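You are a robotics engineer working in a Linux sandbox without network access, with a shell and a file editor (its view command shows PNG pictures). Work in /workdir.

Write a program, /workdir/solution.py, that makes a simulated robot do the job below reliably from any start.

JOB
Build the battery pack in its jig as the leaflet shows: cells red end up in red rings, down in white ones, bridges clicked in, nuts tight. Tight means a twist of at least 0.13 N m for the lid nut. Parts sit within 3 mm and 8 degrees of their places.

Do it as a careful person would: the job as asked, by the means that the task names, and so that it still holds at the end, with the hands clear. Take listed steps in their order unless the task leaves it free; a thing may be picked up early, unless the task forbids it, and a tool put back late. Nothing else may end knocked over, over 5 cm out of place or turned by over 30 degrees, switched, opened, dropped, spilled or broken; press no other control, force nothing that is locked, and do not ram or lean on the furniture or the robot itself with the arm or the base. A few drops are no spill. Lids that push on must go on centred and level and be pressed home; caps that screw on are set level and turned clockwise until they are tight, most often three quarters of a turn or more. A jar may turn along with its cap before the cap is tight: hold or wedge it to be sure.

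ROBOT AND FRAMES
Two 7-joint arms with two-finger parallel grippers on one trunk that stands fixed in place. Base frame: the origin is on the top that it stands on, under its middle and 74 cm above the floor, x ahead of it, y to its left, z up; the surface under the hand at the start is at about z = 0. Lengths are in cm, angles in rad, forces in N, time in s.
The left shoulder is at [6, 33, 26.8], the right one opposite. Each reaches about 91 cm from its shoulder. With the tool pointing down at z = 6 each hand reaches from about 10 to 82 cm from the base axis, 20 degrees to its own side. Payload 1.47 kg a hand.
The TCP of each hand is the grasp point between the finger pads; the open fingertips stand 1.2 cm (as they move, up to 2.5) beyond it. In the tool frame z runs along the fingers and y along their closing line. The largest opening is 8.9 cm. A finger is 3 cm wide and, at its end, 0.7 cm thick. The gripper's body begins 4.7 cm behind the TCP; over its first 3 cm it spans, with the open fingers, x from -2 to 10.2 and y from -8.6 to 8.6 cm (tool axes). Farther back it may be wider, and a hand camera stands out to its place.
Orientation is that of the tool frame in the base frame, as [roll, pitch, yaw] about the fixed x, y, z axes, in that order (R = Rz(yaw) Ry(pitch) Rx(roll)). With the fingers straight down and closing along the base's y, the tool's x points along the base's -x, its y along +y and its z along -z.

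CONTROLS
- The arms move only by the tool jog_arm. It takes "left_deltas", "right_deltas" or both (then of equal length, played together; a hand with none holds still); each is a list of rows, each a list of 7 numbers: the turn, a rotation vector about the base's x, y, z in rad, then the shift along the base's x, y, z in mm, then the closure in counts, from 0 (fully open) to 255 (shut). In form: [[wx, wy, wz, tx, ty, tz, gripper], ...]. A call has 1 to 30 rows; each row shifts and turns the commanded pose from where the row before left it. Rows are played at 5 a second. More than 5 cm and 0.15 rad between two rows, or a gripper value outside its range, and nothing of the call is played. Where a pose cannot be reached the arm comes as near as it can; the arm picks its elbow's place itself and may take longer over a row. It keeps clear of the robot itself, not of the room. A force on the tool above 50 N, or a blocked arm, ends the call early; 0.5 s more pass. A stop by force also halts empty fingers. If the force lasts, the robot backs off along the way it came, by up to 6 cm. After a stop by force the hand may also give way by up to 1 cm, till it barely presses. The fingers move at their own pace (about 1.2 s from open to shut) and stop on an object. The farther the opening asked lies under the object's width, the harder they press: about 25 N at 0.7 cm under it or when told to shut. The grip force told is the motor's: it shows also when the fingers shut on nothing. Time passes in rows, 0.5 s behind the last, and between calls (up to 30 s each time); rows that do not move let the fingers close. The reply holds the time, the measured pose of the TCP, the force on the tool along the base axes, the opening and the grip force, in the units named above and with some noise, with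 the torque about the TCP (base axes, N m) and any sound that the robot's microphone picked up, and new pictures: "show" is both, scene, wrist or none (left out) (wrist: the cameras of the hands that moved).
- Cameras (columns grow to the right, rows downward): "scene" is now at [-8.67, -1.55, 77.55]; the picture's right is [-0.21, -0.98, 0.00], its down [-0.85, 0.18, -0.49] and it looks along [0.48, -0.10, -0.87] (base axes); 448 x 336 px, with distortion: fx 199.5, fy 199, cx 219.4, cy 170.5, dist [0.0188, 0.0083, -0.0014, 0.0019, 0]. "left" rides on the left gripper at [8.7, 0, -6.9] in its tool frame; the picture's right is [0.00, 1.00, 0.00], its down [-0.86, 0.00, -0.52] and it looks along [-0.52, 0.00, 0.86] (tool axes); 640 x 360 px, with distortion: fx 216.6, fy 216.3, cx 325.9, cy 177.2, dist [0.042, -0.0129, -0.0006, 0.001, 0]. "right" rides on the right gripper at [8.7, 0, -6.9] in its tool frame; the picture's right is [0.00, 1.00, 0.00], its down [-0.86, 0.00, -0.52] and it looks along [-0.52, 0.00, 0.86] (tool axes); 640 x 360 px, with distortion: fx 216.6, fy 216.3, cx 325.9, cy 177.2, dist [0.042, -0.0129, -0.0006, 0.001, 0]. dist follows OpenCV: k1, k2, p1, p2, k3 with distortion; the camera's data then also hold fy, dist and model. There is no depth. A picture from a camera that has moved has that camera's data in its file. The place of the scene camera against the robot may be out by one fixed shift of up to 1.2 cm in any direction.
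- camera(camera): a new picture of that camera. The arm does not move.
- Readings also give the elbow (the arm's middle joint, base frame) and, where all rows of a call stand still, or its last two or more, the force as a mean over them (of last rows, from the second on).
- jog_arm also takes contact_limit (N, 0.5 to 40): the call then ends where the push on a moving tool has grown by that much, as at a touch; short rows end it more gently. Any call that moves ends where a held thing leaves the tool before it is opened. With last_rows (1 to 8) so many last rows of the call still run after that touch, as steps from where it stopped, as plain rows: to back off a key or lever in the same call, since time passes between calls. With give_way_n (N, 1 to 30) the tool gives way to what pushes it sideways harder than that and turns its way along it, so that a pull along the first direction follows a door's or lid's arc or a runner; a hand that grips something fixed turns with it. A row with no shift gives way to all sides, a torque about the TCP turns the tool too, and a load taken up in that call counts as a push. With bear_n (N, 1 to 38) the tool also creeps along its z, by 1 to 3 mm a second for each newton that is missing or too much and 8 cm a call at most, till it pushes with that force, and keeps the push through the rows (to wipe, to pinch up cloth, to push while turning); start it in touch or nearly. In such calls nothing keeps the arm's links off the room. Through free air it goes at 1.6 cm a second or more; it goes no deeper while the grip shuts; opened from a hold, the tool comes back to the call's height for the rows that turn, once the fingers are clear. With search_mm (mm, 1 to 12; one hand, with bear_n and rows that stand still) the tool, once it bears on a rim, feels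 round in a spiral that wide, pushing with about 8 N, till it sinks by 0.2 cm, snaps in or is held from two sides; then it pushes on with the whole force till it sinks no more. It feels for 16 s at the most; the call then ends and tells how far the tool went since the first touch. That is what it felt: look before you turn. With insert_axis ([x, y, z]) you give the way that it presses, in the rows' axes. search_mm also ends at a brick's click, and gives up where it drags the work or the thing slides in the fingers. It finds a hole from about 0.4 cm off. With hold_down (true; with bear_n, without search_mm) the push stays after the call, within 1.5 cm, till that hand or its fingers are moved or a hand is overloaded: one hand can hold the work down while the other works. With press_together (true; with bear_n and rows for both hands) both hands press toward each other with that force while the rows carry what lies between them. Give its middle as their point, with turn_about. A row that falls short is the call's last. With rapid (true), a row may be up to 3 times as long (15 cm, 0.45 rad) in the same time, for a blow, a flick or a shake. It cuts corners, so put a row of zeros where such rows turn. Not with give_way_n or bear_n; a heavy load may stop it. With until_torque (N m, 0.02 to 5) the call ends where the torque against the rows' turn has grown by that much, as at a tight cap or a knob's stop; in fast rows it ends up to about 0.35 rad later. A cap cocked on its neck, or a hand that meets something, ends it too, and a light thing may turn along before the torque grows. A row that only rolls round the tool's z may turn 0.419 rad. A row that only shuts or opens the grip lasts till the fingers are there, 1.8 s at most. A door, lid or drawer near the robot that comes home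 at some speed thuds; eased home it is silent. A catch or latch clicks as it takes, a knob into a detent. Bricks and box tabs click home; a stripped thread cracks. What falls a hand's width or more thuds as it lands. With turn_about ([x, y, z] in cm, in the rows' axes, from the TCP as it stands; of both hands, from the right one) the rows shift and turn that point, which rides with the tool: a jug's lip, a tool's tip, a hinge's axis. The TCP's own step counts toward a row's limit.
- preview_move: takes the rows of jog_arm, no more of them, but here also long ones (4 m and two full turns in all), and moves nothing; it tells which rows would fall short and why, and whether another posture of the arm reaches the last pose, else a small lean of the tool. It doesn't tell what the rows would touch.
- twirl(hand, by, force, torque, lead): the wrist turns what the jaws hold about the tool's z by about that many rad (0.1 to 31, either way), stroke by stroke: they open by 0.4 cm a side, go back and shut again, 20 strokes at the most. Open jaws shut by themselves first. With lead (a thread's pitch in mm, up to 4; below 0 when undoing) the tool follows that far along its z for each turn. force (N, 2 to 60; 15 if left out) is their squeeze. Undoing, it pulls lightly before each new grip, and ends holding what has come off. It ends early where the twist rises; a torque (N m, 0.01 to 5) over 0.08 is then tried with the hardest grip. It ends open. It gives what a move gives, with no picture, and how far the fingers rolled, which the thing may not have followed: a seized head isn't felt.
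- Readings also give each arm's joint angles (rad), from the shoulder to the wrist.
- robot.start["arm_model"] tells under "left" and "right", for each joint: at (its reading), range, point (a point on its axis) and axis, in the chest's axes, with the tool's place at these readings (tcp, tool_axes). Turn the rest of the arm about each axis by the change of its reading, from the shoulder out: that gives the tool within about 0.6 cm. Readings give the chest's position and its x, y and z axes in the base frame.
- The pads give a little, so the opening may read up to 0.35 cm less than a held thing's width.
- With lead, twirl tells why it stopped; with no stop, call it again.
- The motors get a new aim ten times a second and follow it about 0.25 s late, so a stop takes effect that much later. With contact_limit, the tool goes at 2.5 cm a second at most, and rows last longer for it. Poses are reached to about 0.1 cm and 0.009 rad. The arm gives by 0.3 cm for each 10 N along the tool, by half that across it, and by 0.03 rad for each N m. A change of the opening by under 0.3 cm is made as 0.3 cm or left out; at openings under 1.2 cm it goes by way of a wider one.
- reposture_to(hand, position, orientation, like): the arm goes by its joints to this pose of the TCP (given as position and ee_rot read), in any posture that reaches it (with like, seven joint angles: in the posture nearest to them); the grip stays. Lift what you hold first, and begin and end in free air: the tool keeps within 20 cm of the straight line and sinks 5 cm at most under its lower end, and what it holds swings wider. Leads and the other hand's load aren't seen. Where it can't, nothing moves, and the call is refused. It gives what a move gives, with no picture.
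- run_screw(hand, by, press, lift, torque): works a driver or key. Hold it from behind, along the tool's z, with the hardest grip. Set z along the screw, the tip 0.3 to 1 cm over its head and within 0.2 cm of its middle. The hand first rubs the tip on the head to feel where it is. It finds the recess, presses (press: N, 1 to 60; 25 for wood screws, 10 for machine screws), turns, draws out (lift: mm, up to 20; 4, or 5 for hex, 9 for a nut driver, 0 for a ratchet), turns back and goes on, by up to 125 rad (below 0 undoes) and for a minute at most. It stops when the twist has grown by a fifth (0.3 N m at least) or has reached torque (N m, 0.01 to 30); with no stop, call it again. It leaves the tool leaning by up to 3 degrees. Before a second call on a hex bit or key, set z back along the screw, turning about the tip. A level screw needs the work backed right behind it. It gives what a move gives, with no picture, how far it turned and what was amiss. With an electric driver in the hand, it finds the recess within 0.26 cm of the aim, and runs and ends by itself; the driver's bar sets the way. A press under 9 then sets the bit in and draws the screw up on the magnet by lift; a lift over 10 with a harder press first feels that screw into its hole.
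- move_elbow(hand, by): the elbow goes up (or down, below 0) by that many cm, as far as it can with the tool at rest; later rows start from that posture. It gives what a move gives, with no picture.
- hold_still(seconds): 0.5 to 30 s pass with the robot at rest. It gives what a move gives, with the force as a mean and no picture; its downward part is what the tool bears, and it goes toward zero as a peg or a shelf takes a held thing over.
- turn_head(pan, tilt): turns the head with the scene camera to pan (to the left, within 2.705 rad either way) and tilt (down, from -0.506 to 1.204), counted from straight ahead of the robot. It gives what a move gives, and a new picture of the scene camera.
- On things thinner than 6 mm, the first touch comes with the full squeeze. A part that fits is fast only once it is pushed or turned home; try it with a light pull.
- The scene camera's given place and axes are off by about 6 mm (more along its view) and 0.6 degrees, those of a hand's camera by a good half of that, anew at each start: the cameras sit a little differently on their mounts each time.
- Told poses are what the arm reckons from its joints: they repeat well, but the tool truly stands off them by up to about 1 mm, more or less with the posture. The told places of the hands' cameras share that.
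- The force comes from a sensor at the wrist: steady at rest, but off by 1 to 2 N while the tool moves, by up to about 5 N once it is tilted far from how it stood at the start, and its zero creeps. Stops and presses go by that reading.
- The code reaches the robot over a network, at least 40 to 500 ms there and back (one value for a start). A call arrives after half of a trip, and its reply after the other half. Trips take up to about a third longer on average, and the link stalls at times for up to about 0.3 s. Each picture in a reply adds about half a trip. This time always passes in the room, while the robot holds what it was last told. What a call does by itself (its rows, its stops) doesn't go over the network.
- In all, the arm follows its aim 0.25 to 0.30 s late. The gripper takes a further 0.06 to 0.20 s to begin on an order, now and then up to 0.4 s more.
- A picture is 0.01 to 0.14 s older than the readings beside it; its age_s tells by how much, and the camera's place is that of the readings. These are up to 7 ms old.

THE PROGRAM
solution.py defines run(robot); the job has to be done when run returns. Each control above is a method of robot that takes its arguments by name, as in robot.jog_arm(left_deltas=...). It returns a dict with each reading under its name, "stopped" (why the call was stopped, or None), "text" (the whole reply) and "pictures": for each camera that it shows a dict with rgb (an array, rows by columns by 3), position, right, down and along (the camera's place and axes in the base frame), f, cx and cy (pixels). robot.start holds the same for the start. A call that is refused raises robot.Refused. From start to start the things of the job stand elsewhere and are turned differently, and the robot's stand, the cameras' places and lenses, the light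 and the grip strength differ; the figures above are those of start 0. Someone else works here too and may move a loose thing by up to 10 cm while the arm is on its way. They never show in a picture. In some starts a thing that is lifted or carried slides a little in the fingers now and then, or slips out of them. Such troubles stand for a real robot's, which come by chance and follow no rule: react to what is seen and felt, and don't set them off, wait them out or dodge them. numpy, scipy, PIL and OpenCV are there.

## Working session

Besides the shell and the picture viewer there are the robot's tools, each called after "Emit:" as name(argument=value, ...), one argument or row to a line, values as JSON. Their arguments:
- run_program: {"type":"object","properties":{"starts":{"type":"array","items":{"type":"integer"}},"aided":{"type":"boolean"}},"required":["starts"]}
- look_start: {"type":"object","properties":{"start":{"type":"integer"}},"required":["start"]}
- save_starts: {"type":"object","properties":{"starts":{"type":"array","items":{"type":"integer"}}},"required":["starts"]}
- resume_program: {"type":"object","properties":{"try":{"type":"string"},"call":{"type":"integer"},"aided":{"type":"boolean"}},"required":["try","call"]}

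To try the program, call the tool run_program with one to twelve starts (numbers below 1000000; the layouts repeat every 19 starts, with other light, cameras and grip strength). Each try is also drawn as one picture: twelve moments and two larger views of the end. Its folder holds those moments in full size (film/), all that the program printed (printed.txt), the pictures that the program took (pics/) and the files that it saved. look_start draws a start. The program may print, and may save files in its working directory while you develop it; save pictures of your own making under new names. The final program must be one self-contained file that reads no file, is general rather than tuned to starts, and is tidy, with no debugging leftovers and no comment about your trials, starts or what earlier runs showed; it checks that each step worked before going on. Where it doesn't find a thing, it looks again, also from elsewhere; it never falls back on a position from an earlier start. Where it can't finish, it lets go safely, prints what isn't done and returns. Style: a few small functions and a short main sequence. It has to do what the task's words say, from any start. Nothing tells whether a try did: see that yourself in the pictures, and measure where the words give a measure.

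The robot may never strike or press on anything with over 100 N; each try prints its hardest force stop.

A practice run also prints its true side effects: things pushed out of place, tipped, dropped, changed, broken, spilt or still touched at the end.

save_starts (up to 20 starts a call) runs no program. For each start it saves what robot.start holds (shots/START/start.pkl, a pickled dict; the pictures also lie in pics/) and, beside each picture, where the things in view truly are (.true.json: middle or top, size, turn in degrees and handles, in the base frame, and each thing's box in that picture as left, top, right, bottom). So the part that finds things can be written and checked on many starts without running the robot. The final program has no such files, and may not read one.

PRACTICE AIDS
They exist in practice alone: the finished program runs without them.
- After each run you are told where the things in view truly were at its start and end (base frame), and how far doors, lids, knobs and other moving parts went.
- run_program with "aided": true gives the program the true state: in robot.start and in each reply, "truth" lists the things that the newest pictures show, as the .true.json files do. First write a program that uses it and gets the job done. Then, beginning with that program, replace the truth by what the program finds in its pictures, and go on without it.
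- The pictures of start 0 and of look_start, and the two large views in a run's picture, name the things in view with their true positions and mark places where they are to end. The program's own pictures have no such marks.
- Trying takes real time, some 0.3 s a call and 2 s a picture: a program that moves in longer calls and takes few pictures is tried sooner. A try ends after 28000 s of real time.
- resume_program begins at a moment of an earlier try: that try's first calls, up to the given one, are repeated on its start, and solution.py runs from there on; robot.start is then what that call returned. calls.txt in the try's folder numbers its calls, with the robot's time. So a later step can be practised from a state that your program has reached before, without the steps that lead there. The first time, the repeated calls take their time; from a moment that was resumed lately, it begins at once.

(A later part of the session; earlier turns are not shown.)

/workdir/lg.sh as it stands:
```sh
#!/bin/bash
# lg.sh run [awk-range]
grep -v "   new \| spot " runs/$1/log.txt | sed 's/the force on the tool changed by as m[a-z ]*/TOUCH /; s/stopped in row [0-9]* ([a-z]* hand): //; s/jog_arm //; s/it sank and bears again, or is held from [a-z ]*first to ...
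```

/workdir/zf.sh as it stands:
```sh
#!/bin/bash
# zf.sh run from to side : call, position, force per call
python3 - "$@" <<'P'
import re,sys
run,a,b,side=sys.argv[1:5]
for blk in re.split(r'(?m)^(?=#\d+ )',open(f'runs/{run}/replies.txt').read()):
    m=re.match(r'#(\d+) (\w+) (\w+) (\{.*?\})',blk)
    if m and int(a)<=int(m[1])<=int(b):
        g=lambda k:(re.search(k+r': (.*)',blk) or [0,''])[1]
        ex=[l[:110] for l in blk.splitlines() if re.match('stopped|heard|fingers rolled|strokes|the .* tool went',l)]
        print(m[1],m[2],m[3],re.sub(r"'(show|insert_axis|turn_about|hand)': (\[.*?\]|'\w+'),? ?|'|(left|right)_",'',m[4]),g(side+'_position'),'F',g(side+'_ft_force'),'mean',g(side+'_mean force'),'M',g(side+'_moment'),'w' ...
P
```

```bash
cd /workdir && ./lg.sh 020_start1015 | grep -v "lead_in\|lower \|line_up\|grip \|plan None\|recover\|regain\|search$" | awk '/CHAOS/{f=1} f' | cut -c1-140 | grep -v "cl': 6.3\|SEATED\|reposture\|snap\|attempt TR\|travel TROUBLE.*held\|borne" | awk '!(/refresh True/ && / t0 y.* t0 y/) && !(/inspect/ && /t[01] y.* t[01] y/) && !(/plan (left|right)/ && /lean (0,0|15,15)/)' | head -70
```

```text
 89.1 #17 CHAOS drop cell [25.5 -8.49 17.26]
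 90.5 #18 left {} None heard: thud [ 26.76 -12.04 19.83] F [0. 0.1 0.1] w 2.47
 226.8 #42 travel TROUBLE the arm fell short of a pose
 248.4 #50 inspect [ 0.01 0.02 -0. ] [-0.15 -0.03 0. ] [0.7, 0.69, 0.36, 0.27] cell [ 26.73 -11.98 16.67] t0 y-89.5 err [ 0.03 0.02 -0.03] t
 255.0 #52 right {'cl': 10} TOUCH [ 26.74 -11.86 10.77] F [-0.5 0.1 1.1] w 1.85
 257.3 #53 set_down
 265.5 #55 right {'cl': 4} TOUCH [37.35 0.36 7.26] F [-0.2 -0.5 0.9] w 1.85
 301.8 #66 plan right cost 9.3 g4.3 w1.8 lean 30,60 yaw 29,-90 from [ 29.13 -10.67 3.22]
 315.0 #67 refresh False [0.13 0.46] [0.87, 0.86, 0.43, 0.84] cell [ 29.13 -10.67 3.38] t90 y117.9 err [ 0.03 0.03 -0.02] t90 y-61.0
 315.0 #67 plan right cost 7.5 g2.6 w1.8 lean 45,45 yaw 25,60 from [ 29.13 -10.67 3.38]
 320.3 #68 refresh True [0.03 0.01] [0.82, 0.65, 0.32, 0.8] cell [ 29.11 -10.69 3.38] t90 y118.6 err [ 0.01 0.01 -0.02] t90 y-61.0
 330.4 #72 set_down
 340.6 #74 right {'cl': 4} TOUCH [36.69 5.28 7.47] F [0.1 0. 0.2] w 1.8
 361.4 #82 right {} the held thing left the tool; the comma heard: thud [23.55 1.5 20.8 ] F [ 0. -0.4 0.1] w 0.0
 418.4 #97 inspect [-0.01 -0.04 0. ] [-0.1 -0.12 -0. ] [0.58, 0.57, 0.29, 0.23] cell [ 26.68 -11.84 16.8 ] t1 y-165.3 err [-0.02 -0.04 -0. ]
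 436.7 #103 refresh True [0.19 0.01] [0.23, 0.2, 0.35, 0.76] cell [27.74 7.12 4.05] t180 y-91.0 err [-0.06 0.12 -0.05] t180 y-90.0
 451.3 #109 inspect [-0.03 0.05 0. ] [ 0.03 0.79 -0. ] [0.65, 0.63, 0.34, 0.36] cell [ 26.66 -14.42 16.66] t179 y90.4 err [-0.04 0.08 -0.04]
 484.8 #122 inspect [-0.01 0.08 -0. ] [ 0.08 -0.21 -0. ] [0.69, 0.66, 0.36, 0.33] cell [ 26.62 -17.04 16.66] t0 y90.0 err [ 0.02 0.06 -0.04]
 507.6 #131 refresh True [0.11 0.01] [0.19, 0.33, 0.33, 0.77] cell [22.18 -1.96 4.05] t180 y-90.4 err [-0.12 0.04 -0.05] t180 y-90.0
 521.2 #136 inspect [0.01 0.02 0. ] [ 0. -0.02 -0. ] [0.7, 0.7, 0.34, 0.3] cell [ 30.31 -11.85 16.67] t180 y164.6 err [-0.09 0.05 -0.03] t17
 534.9 #141 plan left cost 11.1 g4.3 w1.8 lean 30,60 yaw -101,90 from [17.92 1.99 1.69]
 551.8 #145 refresh True [0.22 0. ] [0.54, 0.78, 0.77, 0.82] cell [17.88 1.77 1.69] t90 y79.3 err [-0.12 -0.13 -0.01] t90 y169.0
 564.1 #151 set_down
 578.5 #154 left {'cl': 4} TOUCH [37.47 -1.97 7.54] F [-0.2 1. 0.5] w 1.8
 598.1 #162 inspect [-0.02 0.11 -0. ] [ 0.09 -0.37 0. ] [0.65, 0.62, 0.28, 0.26] cell [ 30.33 -14.36 16.73] t1 y-90.2 err [ 0.03 -0.06 0.03]
 615.1 #168 refresh True [0.17 0. ] [0.68, 0.81, 0.87, 0.87] cell [27.78 -2.17 4.05] t180 y-90.3 err [-0.02 -0.17 -0.05] t180 y-90.0
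 627.0 #173 inspect [-0.01 -0.04 2.22] [ 0.04 0.32 -0. ] [0.27, 0.29, 0.7, 0.72] cell [ 30.16 -17.13 14.51] t180 y-90.1 err [ 0.06 -0.23 -0.
 658.0 #184 CHAOS drop upper holder [34.44 8.26 15.57]
 659.3 #185 left {} None heard: thud [33.07 2.68 16.87] F [-0.4 0. 0.4] w 6.72
 698.5 #195 plan right cost 2.3 g0.0 w6.05 lean 6,0 yaw 33,-90 from [34.28 6.19 2.7 ]
 719.5 #199 refresh True [0.11 0.02] [0.34, 0.82, 0.43, 0.83] upper holder [34.35 6.27 2.63] t7 y33.4 err [-0.05 -0.03 -0.17] t6 y-147.0
 736.9 #204 inspect [ 0.07 0.04 -0. ] [-0.05 0.42 0.02] [0.81, 0.81, 0.26, 0.24] upper holder [ 21.4 -14.6 14.74] t1 y90.0 err [ 0. -0. -0.1
 782.6 #220 inspect [-0.04 0.12 0.01] [ 0.03 -0.39 0.06] [0.57, 0.45, 0.41, 0.3] bridge [ 28.51 -11.88 14.08] t0 y179.7 err [ 0.11 -0.08 0.1
 810.4 #226 left {'bear_n': 9, 'search_mm': 5} None the left tool went since the first touch: [0.19, 0.04, -0.01] [ 28.43 -11.95 11.37] F [-
 846.0 #236 set_down
 851.7 #237 right {} the held thing left the tool; the comm heard: thud [34.64 9.62 16.42] F [ 0.3 -0.3 -0.5] w 1.13
 851.7 #237 set_down TROUBLE the held thing left the tool; the commanded pose is now the measured one
 911.0 #253 inspect [-0.02 -0.05 -0. ] [-0. -0.39 -0.06] [0.79, 0.82, 0.2, 0.12] bridge [ 28.45 -14.45 14.2 ] t0 y-179.4 err [ 0.05 0.05 -0.
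 924.8 #259 plan right cost 6.8 g3.9 w1.4 lean 14,0 yaw -78,-60 from [ 16.94 -18.77 1.32]
 931.1 #260 refresh True [0.28 0.16] [0.69, 0.65, 0.83, 0.89] bridge [ 17.06 -18.61 1.41] t5 y104.4 err [-0.04 -0.01 -0.09] t0 y14.0
 944.3 #266 set_down
 952.7 #268 right {'cl': 4} TOUCH [35.51 1.19 4.21] F [ 0.1 -0.5 0.1] w 1.39
 974.2 #278 inspect [-0.02 0.03 -0. ] [ 0. -0.64 0.05] [0.79, 0.82, 0.19, 0.14] bridge [ 28.53 -17. 14.14] t1 y179.7 err [ 0.03 -0. 0.04] t0
 987.8 #284 right {} None heard: pop [ 28.64 -16.94 10.95] F [ 0.3 -0.2 0.1] w 1.99
1013.1 #293 inspect [ 0.04 0.04 -0. ] [-0.03 -0.38 0.21] [0.8, 0.8, 0.3, 0.27] board [ 21.54 -14.37 14.62] t0 y-90.3 err [-0.06 0.03 0.02] t
1059.0 #311 inspect [ 0.02 -0.02 -0. ] [-0.05 0.05 0.08] [0.79, 0.79, 0.43, 0.22] lid [ 21.54 -14.46 14.2 ] t0 y-90.4 err [0.04 0.04 0.4 ] t
1089.4 #323 inspect [-0.01 0.03 -0. ] [ 0.01 0.14 -0. ] [0.56, 0.15, 0.12, 0.12] nut [28.64 -9.31 14.09] t0 y-165.7 err [ 0.04 -0.01 -0.21] 
1098.0 #328 right {'cl': 2.8} TOUCH [28.64 -9.22 13.81] F [ 0.2 -0.3 0.7] w 2.11
1164.2 #335 right twirl {} None fingers rolled: 13.998 [28.55 -9.26 13.58] F [ 0.1 -0.2 0.3] w 3.24
1185.7 #342 set_down
1193.7 #344 right {'cl': 4} TOUCH [37.78 -0.06 3.83] F [ 0. -0.5 0.8] w 2.21
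1209.8 #351 CHAOS drop nut [36.72 -2.06 14.79]
1211.9 #352 right {} None heard: thud [ 34.02 -10.59 18.28] F [ 0. -0.2 0.4] w 2.76
1251.7 #362 plan_handover left cost 11.8 g6.0 w1.4 lean 0,90 yaw -0,180 from [37.7 -0.43 1.45]
1268.3 #364 refresh True [0.18 0. ] [0.74, 0.74, 0.74, 0.74] nut [37.63 -0.59 1.45] t180 y-0.4 err [-0.07 -0.09 -0.05] t180 y155.0
1278.4 #369 hand_over
1280.2 #370 left {} the held thing left the tool; the comman heard: thud [36.82 0.2 17.16] F [-0.3 0.3 0.1] w 0.0
1280.2 #370 hand_over TROUBLE the held thing left the tool; the commanded pose is now the measured one
1315.2 #378 plan_handover left cost 11.8 g6.0 w1.4 lean 0,90 yaw 45,180 from [39.43 3.07 1.45]
1327.1 #379 refresh True [0.07 0.03] [0.79, 0.79, 0.79, 0.7] nut [39.49 3.03 1.45] t180 y-1.2 err [-0.01 -0.17 -0.05] t180 y123.0
1337.5 #383 hand_over
1344.0 #384 inspect [-0.02 0.02 0.25] [-0. -0.01 -0. ] [0.45, 0.14, 0.08, 0.06] nut [44.12 -0.91 26.99] t90 y-0.2 err [ 0.12 -0.21 0.09] t90
1358.5 #390 right {} the held thing left the tool; the comma [44.09 -3.72 26.98] F [-1. -2.2 -0.4] w 0.0
1360.3 #391 hand_over TROUBLE the fingers missed the nut
1364.0 #393 set_down
1374.9 #397 left {'cl': 4} TOUCH [39.55 3. 4.33] F [-0.6 0.1 1.1] w 1.37
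1379.9 #400 plan_handover left cost 11.8 g6.0 w1.4 lean 0,90 yaw 44,180 from [39.49 3.03 1.45]
1388.1 #402 refresh True [0.15 0. ] [0.71, 0.68, 0.56, 0.69] nut [39.61 2.94 1.45] t180 y-136.2 err [ 0.01 -0.16 -0.05] t180 y118.0
1399.6 #408 hand_over
1406.1 #409 inspect [-0.01 0.02 0.24] [-0.01 -0.03 -0. ] [0.48, 0.17, 0.08, 0.04] nut [44.03 -1. 26.94] t89 y1.1 err [ 0.13 -0.2 0.14] t89 y
```

```bash
cd /workdir && cat > odd.sh <<'EOF'
#!/bin/bash
./lg.sh $1 | grep -v "lead_in\|lower \|line_up\|grip \|plan None\|recover\|regain\|search$\|calibrate" | cut -c1-140 | grep -v "cl': 6.3\|cl': 2.8\|cl': 4}\|SEATED True\|reposture_to {\|snap\|attempt TROUBLE.*held\|travel TROUBLE.*held\|borne\|set_down$\|thud" | awk '!(/refresh True/ && / t(0|180) y.* t(0|180) y/) && !(/inspect/ && /t([01]|179|180) y.* t([012]|179|180) y/) && !(/plan (left|right)/ && /lean (0,0|15,15)/)' | sed 's/SEATED False \([0-9.]* [0-9.]*\).*/unseated \1/; s/\[[0-9., ]*\] \(cell\|bridge\|nut\|lid\|board\|upper\)/\1/'
EOF
chmod +x odd.sh; ./odd.sh 020_start1019 | head -60; echo; ./odd.sh 020_start110
```

```text
 96.1 #22 CHAOS drop cell [22.28 7.54 16.67]
 131.3 #33 unseated 0.25 0.05
 158.9 #40 inspect [-0. -0.18 -0. ] [-0.18 -0.08 0. ] cell [26.43 -6.64 16.75] t0 y-150.3 err [-0.17 0.16 0.05] t1 
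 187.7 #51 CHAOS drop cell [27.83 8.43 17.31]
 228.5 #63 unseated 0.41 0.03
 257.6 #70 inspect [-0.02 0.04 0. ] [-0.02 0.42 0. ] cell [26.47 -9.36 16.73] t180 y89.7 err [-0.13 0.14 -0.07] t18
 323.7 #96 refresh True [1.01 0.19] cell [22.25 2.74 4.18] t169 y-89.7 err [0.15 0.04 0.08] t171 y-90.0
 336.2 #101 inspect [0.01 0.03 0. ] [-0.01 -0.82 -0. ] cell [30.31 -6.88 16.74] t179 y165.0 err [0.11 0.02 0.04] t1
 348.9 #106 plan right cost 8.6 g4.4 w1.8 lean 37,45 yaw 1,60 from [23.74 6.05 2.06]
 353.9 #107 refresh False [0.84 0.61] cell [23.83 5.64 2.64] t82 y-65.4 err [0.13 0.04 0.04] t82 y-70.0
 353.9 #107 plan right cost 7.9 g4.4 w1.8 lean 37,45 yaw 10,60 from [23.83 5.64 2.64]
 359.1 #108 refresh True [0.04 0.18] cell [23.85 5.63 2.66] t82 y-69.1 err [0.15 0.03 0.06] t82 y-70.0
 399.3 #122 inspect [-0.02 0.14 -0. ] [0.17 0.11 0. ] cell [30.41 -9.45 16.69] t1 y-89.7 err [ 0.01 0.05 -0.01] t1 
 412.4 #127 plan_handover right cost 5.3 g3.4 w1.8 lean 0,45 yaw 99,113 from [25.55 1.03 1.69]
 418.8 #128 refresh True [0.08 0.03] cell [25.69 0.98 1.69] t90 y100.8 err [ 0.09 -0.02 -0.01] t90 y-170.0
 418.8 #128 plan_handover right cost 6.2 g3.4 w1.8 lean 0,52 yaw -79,-41 from [25.69 0.98 1.69]
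 432.2 #130 refresh True [0.01 0.01] cell [25.66 0.97 1.69] t90 y100.2 err [ 0.06 -0.03 -0.01] t90 y-170.0
 442.3 #135 hand_over
 447.1 #136 inspect [-0.03 0.02 0. ] [ 0. -0.21 -0.07] cell [45.96 -1.65 25.03] t128 y-92.8 err [0.06 0.05 0.03] t12
 499.4 #161 inspect [-0.02 0.07 0. ] [-0.07 0.51 -0. ] cell [ 30.21 -12.09 16.74] t180 y89.8 err [-0.09 0.11 0.04] 
 527.3 #174 CHAOS drop upper holder [35.35 5.82 15. ]
 563.5 #185 unseated 0.19 0.56
 595.6 #195 inspect [ 0.05 -0.06 -0. ] [-0.02 -0.12 -0.04] upper holder [21.43 -9.37 14.87] t1 y89.6 err [ 0.03 0.03 -
 635.5 #210 inspect [-0.01 0.02 -0. ] [-0.01 -0.79 0.03] bridge [28.58 -6.81 14.2 ] t1 y-179.8 err [ 0.08 -0.01 0. ] 
 636.7 #211 CHAOS drop bridge [28.54 -6.91 14.18]
 672.9 #222 press_in
 687.1 #228 press_in True
 687.1 #228 plan right cost 7.1 g2.3 w1.4 lean 30,30 yaw 131,180 from [ 19.78 -36.81 1.5 ]
 745.7 #250 plan_handover None
 745.7 #250 attempt TROUBLE there is no way to take the bridge
 776.6 #261 unseated 0.05 0.02
 800.3 #266 CHAOS drop bridge [19.43 -7.83 14.39]
 839.6 #278 unseated 0.04 0.02
 839.6 #278 plan_handover left cost 6.2 g3.6 w4.96 lean 0,45 yaw 63,113 from [ 17.57 -13.94 1.5 ]
 867.6 #282 refresh False [0.34 0.3 ] bridge [ 17.29 -13.99 1.54] t73 y152.3 err [-0.21 0.01 0.04] t90 y158.0
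 867.6 #282 plan_handover right cost 6.6 g3.6 w4.96 lean 17,45 yaw 62,-113 from [ 17.29 -13.99 1.54]
 892.6 #285 refresh True [0.25 0.14] bridge [ 17.53 -14.03 1.35] t81 y154.3 err [ 0.03 -0.03 -0.15] t90 y158.0
 903.0 #289 hand_over
 905.4 #290 hand_over TROUBLE the held thing left the tool; the commanded pose is now the measured one
 940.5 #300 unseated 0.05 0.02
 940.5 #300 plan_handover right cost 6.3 g3.6 w4.96 lean 0,45 yaw -142,-113 from [ 18.23 -11.54 1.5 ]
 961.5 #303 refresh False [1.92 3.14] bridge [ 18.62 -11.21 1.5 ] t90 y128.4 err [0.02 0.09 0. ] t90 y24.0
 961.5 #303 plan_handover right cost 6.8 g3.6 w4.96 lean 0,45 yaw -142,67 from [ 18.62 -11.21 1.5 ]
 971.4 #304 refresh True [0.03 0.01] bridge [ 18.61 -11.24 1.5 ] t90 y127.7 err [0.01 0.06 0. ] t90 y24.0
 982.1 #309 hand_over
 988.8 #310 inspect [-0.04 -0.01 -0.03] [-0.02 0.35 0.04] bridge [44.09 0.46 27.53] t45 y157.1 err [-0.01 -0.04 0.0
1041.7 #331 inspect [-0.01 -0.21 0. ] [-0.03 -0.69 -0.19] bridge [ 28.51 -11.8 14.24] t1 y-180.0 err [-0.29 0.1 0.0
1116.4 #357 unseated 0.07 0.05
1143.7 #363 inspect [ 0.03 -0.02 -0. ] [ 0. 2.07 -0.18] board [21.38 -9.23 14.53] t2 y-90.5 err [ 0.08 -0.03 0.23] t
1143.7 #363 CHAOS drop board [21.38 -9.23 14.53]
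1185.1 #375 unseated 0.04 0.04
1207.7 #379 refresh True [0.64 0.18] board [22.05 -8.92 2.5 ] t10 y-106.4 err [-0.25 0.08 0.3 ] t5 y-105.0
1222.8 #386 inspect [ 0.06 -0.14 0.01] [ 0.07 -0.8 0.33] board [28.69 -2.29 14.65] t0 y-90.2 err [-0.21 0.01 0.35] t5
1262.6 #401 CHAOS drop lid [ 38.23 -34.76 7.09]
1301.5 #412 unseated 0.22 0.03
1334.1 #421 inspect [ 0.06 -0.02 0. ] [ 0.02 0.01 -0.09] lid [21.31 -9.33 14.41] t0 y-90.1 err [ 0.01 -0.03 0.01] t
1362.2 #433 inspect [-0.02 0.01 -0. ] [ 0.01 0.43 -0. ] nut [28.49 -4.21 14.08] t0 y-30.0 err [-0.01 0.09 -0.02] t1
1428.1 #446 right twirl {} None fingers rolled: 13.998 [28.45 -4.25 13.86] F [ 0.3 -0.6 0.4] w 3.31
1518.4 #465 right twirl {} None fingers rolled: 13.998 [ 28.54 -14.78 13.79] F [ 0.2 -0.5 0.5] w 3.41
1521.7 #467 tighten

 90.2 #21 inspect [-0. -0.02 0. ] [ 0.08 -0.14 -0. ] cell [31.74 -7.04 16.71] t0 y-134.4 err [ 0.04 -0.14 0.01] t0 
 124.8 #37 inspect [0.03 0.01 0. ] [-0.01 -0.41 0. ] cell [31.67 -9.71 16.75] t180 y-89.9 err [ 0.07 -0.21 0.05] t1
 154.8 #49 inspect [-0.02 0.03 0. ] [-0.09 -0.36 0. ] cell [ 31.8 -12.28 16.67] t0 y-89.5 err [ 0.1 -0.08 -0.03] t1
 185.1 #60 inspect [-0.02 0.11 -0. ] [0.04 0.64 0. ] cell [35.18 -7.1 16.67] t180 y165.5 err [-0.12 -0.2 -0.03] t17
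 215.5 #71 inspect [-0.01 0.17 -0. ] [-0.01 -0.16 0. ] cell [35.04 -9.72 16.75] t0 y90.8 err [-0.16 -0.12 -0.05] t0 
 242.8 #82 inspect [-0.01 0.13 -0. ] [ 0.03 -0.48 0. ] cell [ 35.01 -12.31 16.76] t180 y90.5 err [-0.09 -0.21 -0.04
 272.3 #93 inspect [-0.01 0.2 0. ] [-0.05 -0.02 -0.1 ] upper holder [26.18 -9.68 14.85] t0 y90.6 err [-0.12 -0.18 0
 303.7 #106 inspect [-0.02 0.16 -0. ] [ 0.03 0.99 -0.02] bridge [33.37 -7.23 14.17] t1 y-179.9 err [ 0.17 -0.23 -0.0
 338.2 #120 inspect [-0.02 0.14 -0. ] [ 0.02 -0.72 -0.01] bridge [33.51 -9.83 14.19] t1 y-179.4 err [ 0.01 -0.13 -0
 368.9 #133 refresh True [0.19 0.04] bridge [ 23.8 -36.87 1.63] t2 y166.7 err [0.1 0.03 0.13] t0 y-103.0
 379.2 #138 attempt TROUBLE the fingers missed the bridge
 410.0 #145 unseated 0.03 0.02
 410.0 #145 plan_handover left cost 5.6 g3.6 w4.96 lean 0,45 yaw -100,113 from [ 26.17 -28.78 1.5 ]
 437.7 #148 refresh True [0.14 0. ] bridge [ 26.13 -28.92 1.5 ] t90 y170.0 err [-0.07 -0.22 0. ] t90 y-99.0
 446.9 #153 hand_over
 455.3 #155 inspect [ 0.06 -0.09 -0.04] [ 0. -1.08 -0.01] bridge [44.07 -0.37 27.57] t44 y-157.2 err [-0.13 0.23 -0.
 501.4 #171 inspect [-0.03 0.01 0. ] [-0. 0.18 0.01] bridge [ 33.54 -12.27 14.11] t1 y-179.3 err [-0.06 0.03 0.01] 
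 537.2 #185 inspect [-0.07 0.05 0. ] [ 0.01 -0.13 0.09] board [26.37 -9.45 14.59] t0 y-89.6 err [-0.03 0.05 -0.01] 
 573.5 #200 inspect [-0.01 -0.11 0. ] [ 0.04 0.11 -0.17] lid [26.37 -9.55 14.44] t0 y-89.7 err [-0.03 -0.05 -0.06] 
 704.7 #236 right twirl {} None fingers rolled: 13.998 [33.53 -4.28 13.8 ] F [-0.5 0.1 0.4] w 3.28
 708.0 #238 plan right cost 10.2 g5.0 w2.18 lean 13,45 yaw -33,120 from [46.32 -9.64 1.55]
 712.9 #239 refresh False [1.21 1.72] nut [46.3 -9.56 0.97] t37 y1.6 err [-0.1 0.04 0.07] t37 y64.0
 712.9 #239 plan right cost 6.5 g2.3 w2.18 lean 7,30 yaw -179,-150 from [46.3 -9.56 0.97]
 725.4 #241 refresh True [0.01 0.02] nut [46.29 -9.57 0.97] t36 y0.7 err [-0.11 0.03 0.07] t37 y64.0
 765.7 #257 inspect [-0.01 -0.01 -0. ] [ 0.01 -0.05 0. ] nut [ 33.55 -14.81 14.2 ] t0 y-44.5 err [-0.05 -0.01 -0. ]
 832.9 #269 right twirl {} None fingers rolled: 13.998 [ 33.53 -14.69 13.79] F [-0.3 -0.3 0.5] w 3.28
 836.2 #271 tighten
 893.7 #277 right twirl {} the twist at the wrist rose to the torque asked for fingers rolled: 10.455 [ 33.51 -14.71 13.68] F [-0.4 -0.2 0.5
 897.0 #279 tighten
 943.0 #283 right twirl {} the twist at the wrist rose to the torque asked for fingers rolled: 5.236 [33.49 -4.33 13.75] F [-0.3 -0.4 0.8] w
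 946.1 #285 tighten
 966.4 #290 right twirl {} the twist at the wrist rose to the torque asked for fingers rolled: 0.017 [ 33.52 -14.74 13.83] F [-0.5 -0.3 0.6]
```

```bash
cd /workdir && grep -c "heard: .*pop" runs/0[12]*/log.txt | grep -v ":0"; ./zf.sh 020_start1015 278 286 right; grep -h "heard" runs/020_start1015/replies.txt | sort | uniq -c; grep -h "twirl" runs/020*/log.txt | sed 's/.*rolled: \([0-9.]*\).*/\1/' | tr '\n' ' '; ./lg.sh 020_start110 | grep -B6 "missed"; ./zf.sh 020_start110 133 139 right
```

```text
runs/020_start1015/log.txt:1
278 right jog_arm {deltas: 17, } [28.55, -17.03, 16.57] F [0.3, 0.0, -0.2] mean [0.07, -0.13, -0.13] M [0.01, 0.07, 0.0] w 1.39
279 right jog_arm {deltas: 2, } [28.5, -17.01, 16.69] F [0.2, -0.1, -0.3] mean  M [0.03, 0.05, 0.01] w 1.39
280 right jog_arm {deltas: 3, contact_limit: 10} [28.55, -17.06, 12.14] F [0.2, -0.2, 0.0] mean  M [0.04, 0.05, 0.0] w 1.39
281 right jog_arm {deltas: 11, contact_limit: 6.3} [28.62, -16.98, 10.96] F [0.0, -0.3, 1.1] mean  M [0.01, 0.1, 0.01] w 1.39 stopped in row 9 (right hand): the force on the tool changed by as much as was asked; the commanded pose now l
282 right jog_arm {deltas: 6, bear_n: 22, } [28.67, -16.96, 10.92] F [-8.3, -4.2, 21.5] mean [-7.57, -4.07, 19.37] M [-0.16, 0.33, 0.03] w 1.39
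283 right jog_arm {deltas: 6, bear_n: 28, } [28.66, -16.95, 10.88] F [-9.0, -7.0, 27.0] mean [-9.42, -6.74, 27.11] M [-0.33, 0.38, 0.04] w 1.39 heard: snap
284 right jog_arm {deltas: 2, } [28.64, -16.94, 10.95] F [0.3, -0.2, 0.1] mean [0.21, -0.3, 0.21] M [0.05, 0.06, 0.0] w 1.99 heard: pop
285 right jog_arm {deltas: 7, } [28.6, -17.08, 16.23] F [0.1, -0.1, 0.0] mean  M [0.03, 0.04, 0.0] w 1.99
286 right jog_arm {deltas: 18, } [29.19, -32.61, 10.86] F [0.1, -0.1, 0.0] mean  M [0.03, 0.04, 0.0] w 2.47
      1 heard: pop
      3 heard: snap
      6 heard: thud
13.998 13.998 10.873 8.692 0.0 13.998 13.998 10.873 4.451 0.716 0.297 13.998 13.998 11.292 7.383 0.017 13.998 13.998 10.926 7.732 0.017 13.998 13.998 10.873 6.51 0.017 13.998 13.998 11.275 9.111 0.367 13.998 13.998 10.455 5.236 0.017 13.998 13.998 10.315 6.091 0.017 13.998 13.998 10.716 6.196 0.035  348.0 #126 lead_in True 0.12 [0.7 0.4 1. ]
 349.9 #127 left {'bear_n': 22} None heard: snap [33.52 -9.58 10.91] F [-5.4 10.2 21.9] w 1.4
 353.6 #129 SEATED True 0.96 0.97 bridge [33.55 -9.64 8.4 ] t0 y0.4 err [ 0.05 -0.14 0. ] t0 y90.0
 353.6 #129 plan right cost 6.6 g2.1 w1.4 lean 15,15 yaw -13,-180 from [ 23.68 -36.84 1.5 ]
 364.0 #132 left reposture_to {} None [26.48 64.85 40.09] F [ 1.1 -0.2 0.2] w 2.0
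 368.9 #133 refresh True [0.19 0.04] [0.65, 0.35, 0.37, 0.87] bridge [ 23.8 -36.87 1.63] t2 y166.7 err [0.1 0.03 0.13] t0 y-103.0
 379.2 #138 grip TROUBLE the fingers missed the bridge
 379.2 #138 attempt TROUBLE the fingers missed the bridge
133 right jog_arm {deltas: 16, } [23.72, -36.81, 10.16] F [-0.1, 0.0, 0.3] mean  M [-0.01, -0.02, 0.01] w 2.52
134 right jog_arm {deltas: 2, } [23.91, -36.81, 10.17] F [-0.2, 0.0, 0.2] mean  M [0.01, -0.03, -0.01] w 2.52
135 right jog_arm {deltas: 2, } [23.94, -36.7, 10.25] F [-0.2, -0.1, 0.2] mean  M [0.01, -0.04, -0.01] w 2.52
136 right jog_arm {deltas: 15, contact_limit: 6} [23.51, -36.59, 4.37] F [-0.2, 0.1, 0.0] mean  M [-0.02, -0.03, 0.01] w 2.52
137 right jog_arm {deltas: 2, } [23.52, -36.59, 4.37] F [-0.2, -0.2, -0.1] mean [-0.16, -0.07, 0.04] M [0.01, -0.04, 0.0] w 0.0
138 right jog_arm {deltas: 2, } [23.52, -36.59, 4.36] F [-0.1, 0.0, 0.0] mean [-0.14, -0.08, 0.05] M [-0.01, -0.02, 0.01] w 2.0
139 right jog_arm {deltas: 5, } [23.9, -36.7, 16.32] F [-0.1, 0.4, 0.0] mean  M [-0.06, -0.01, 0.01] w 2.0
```

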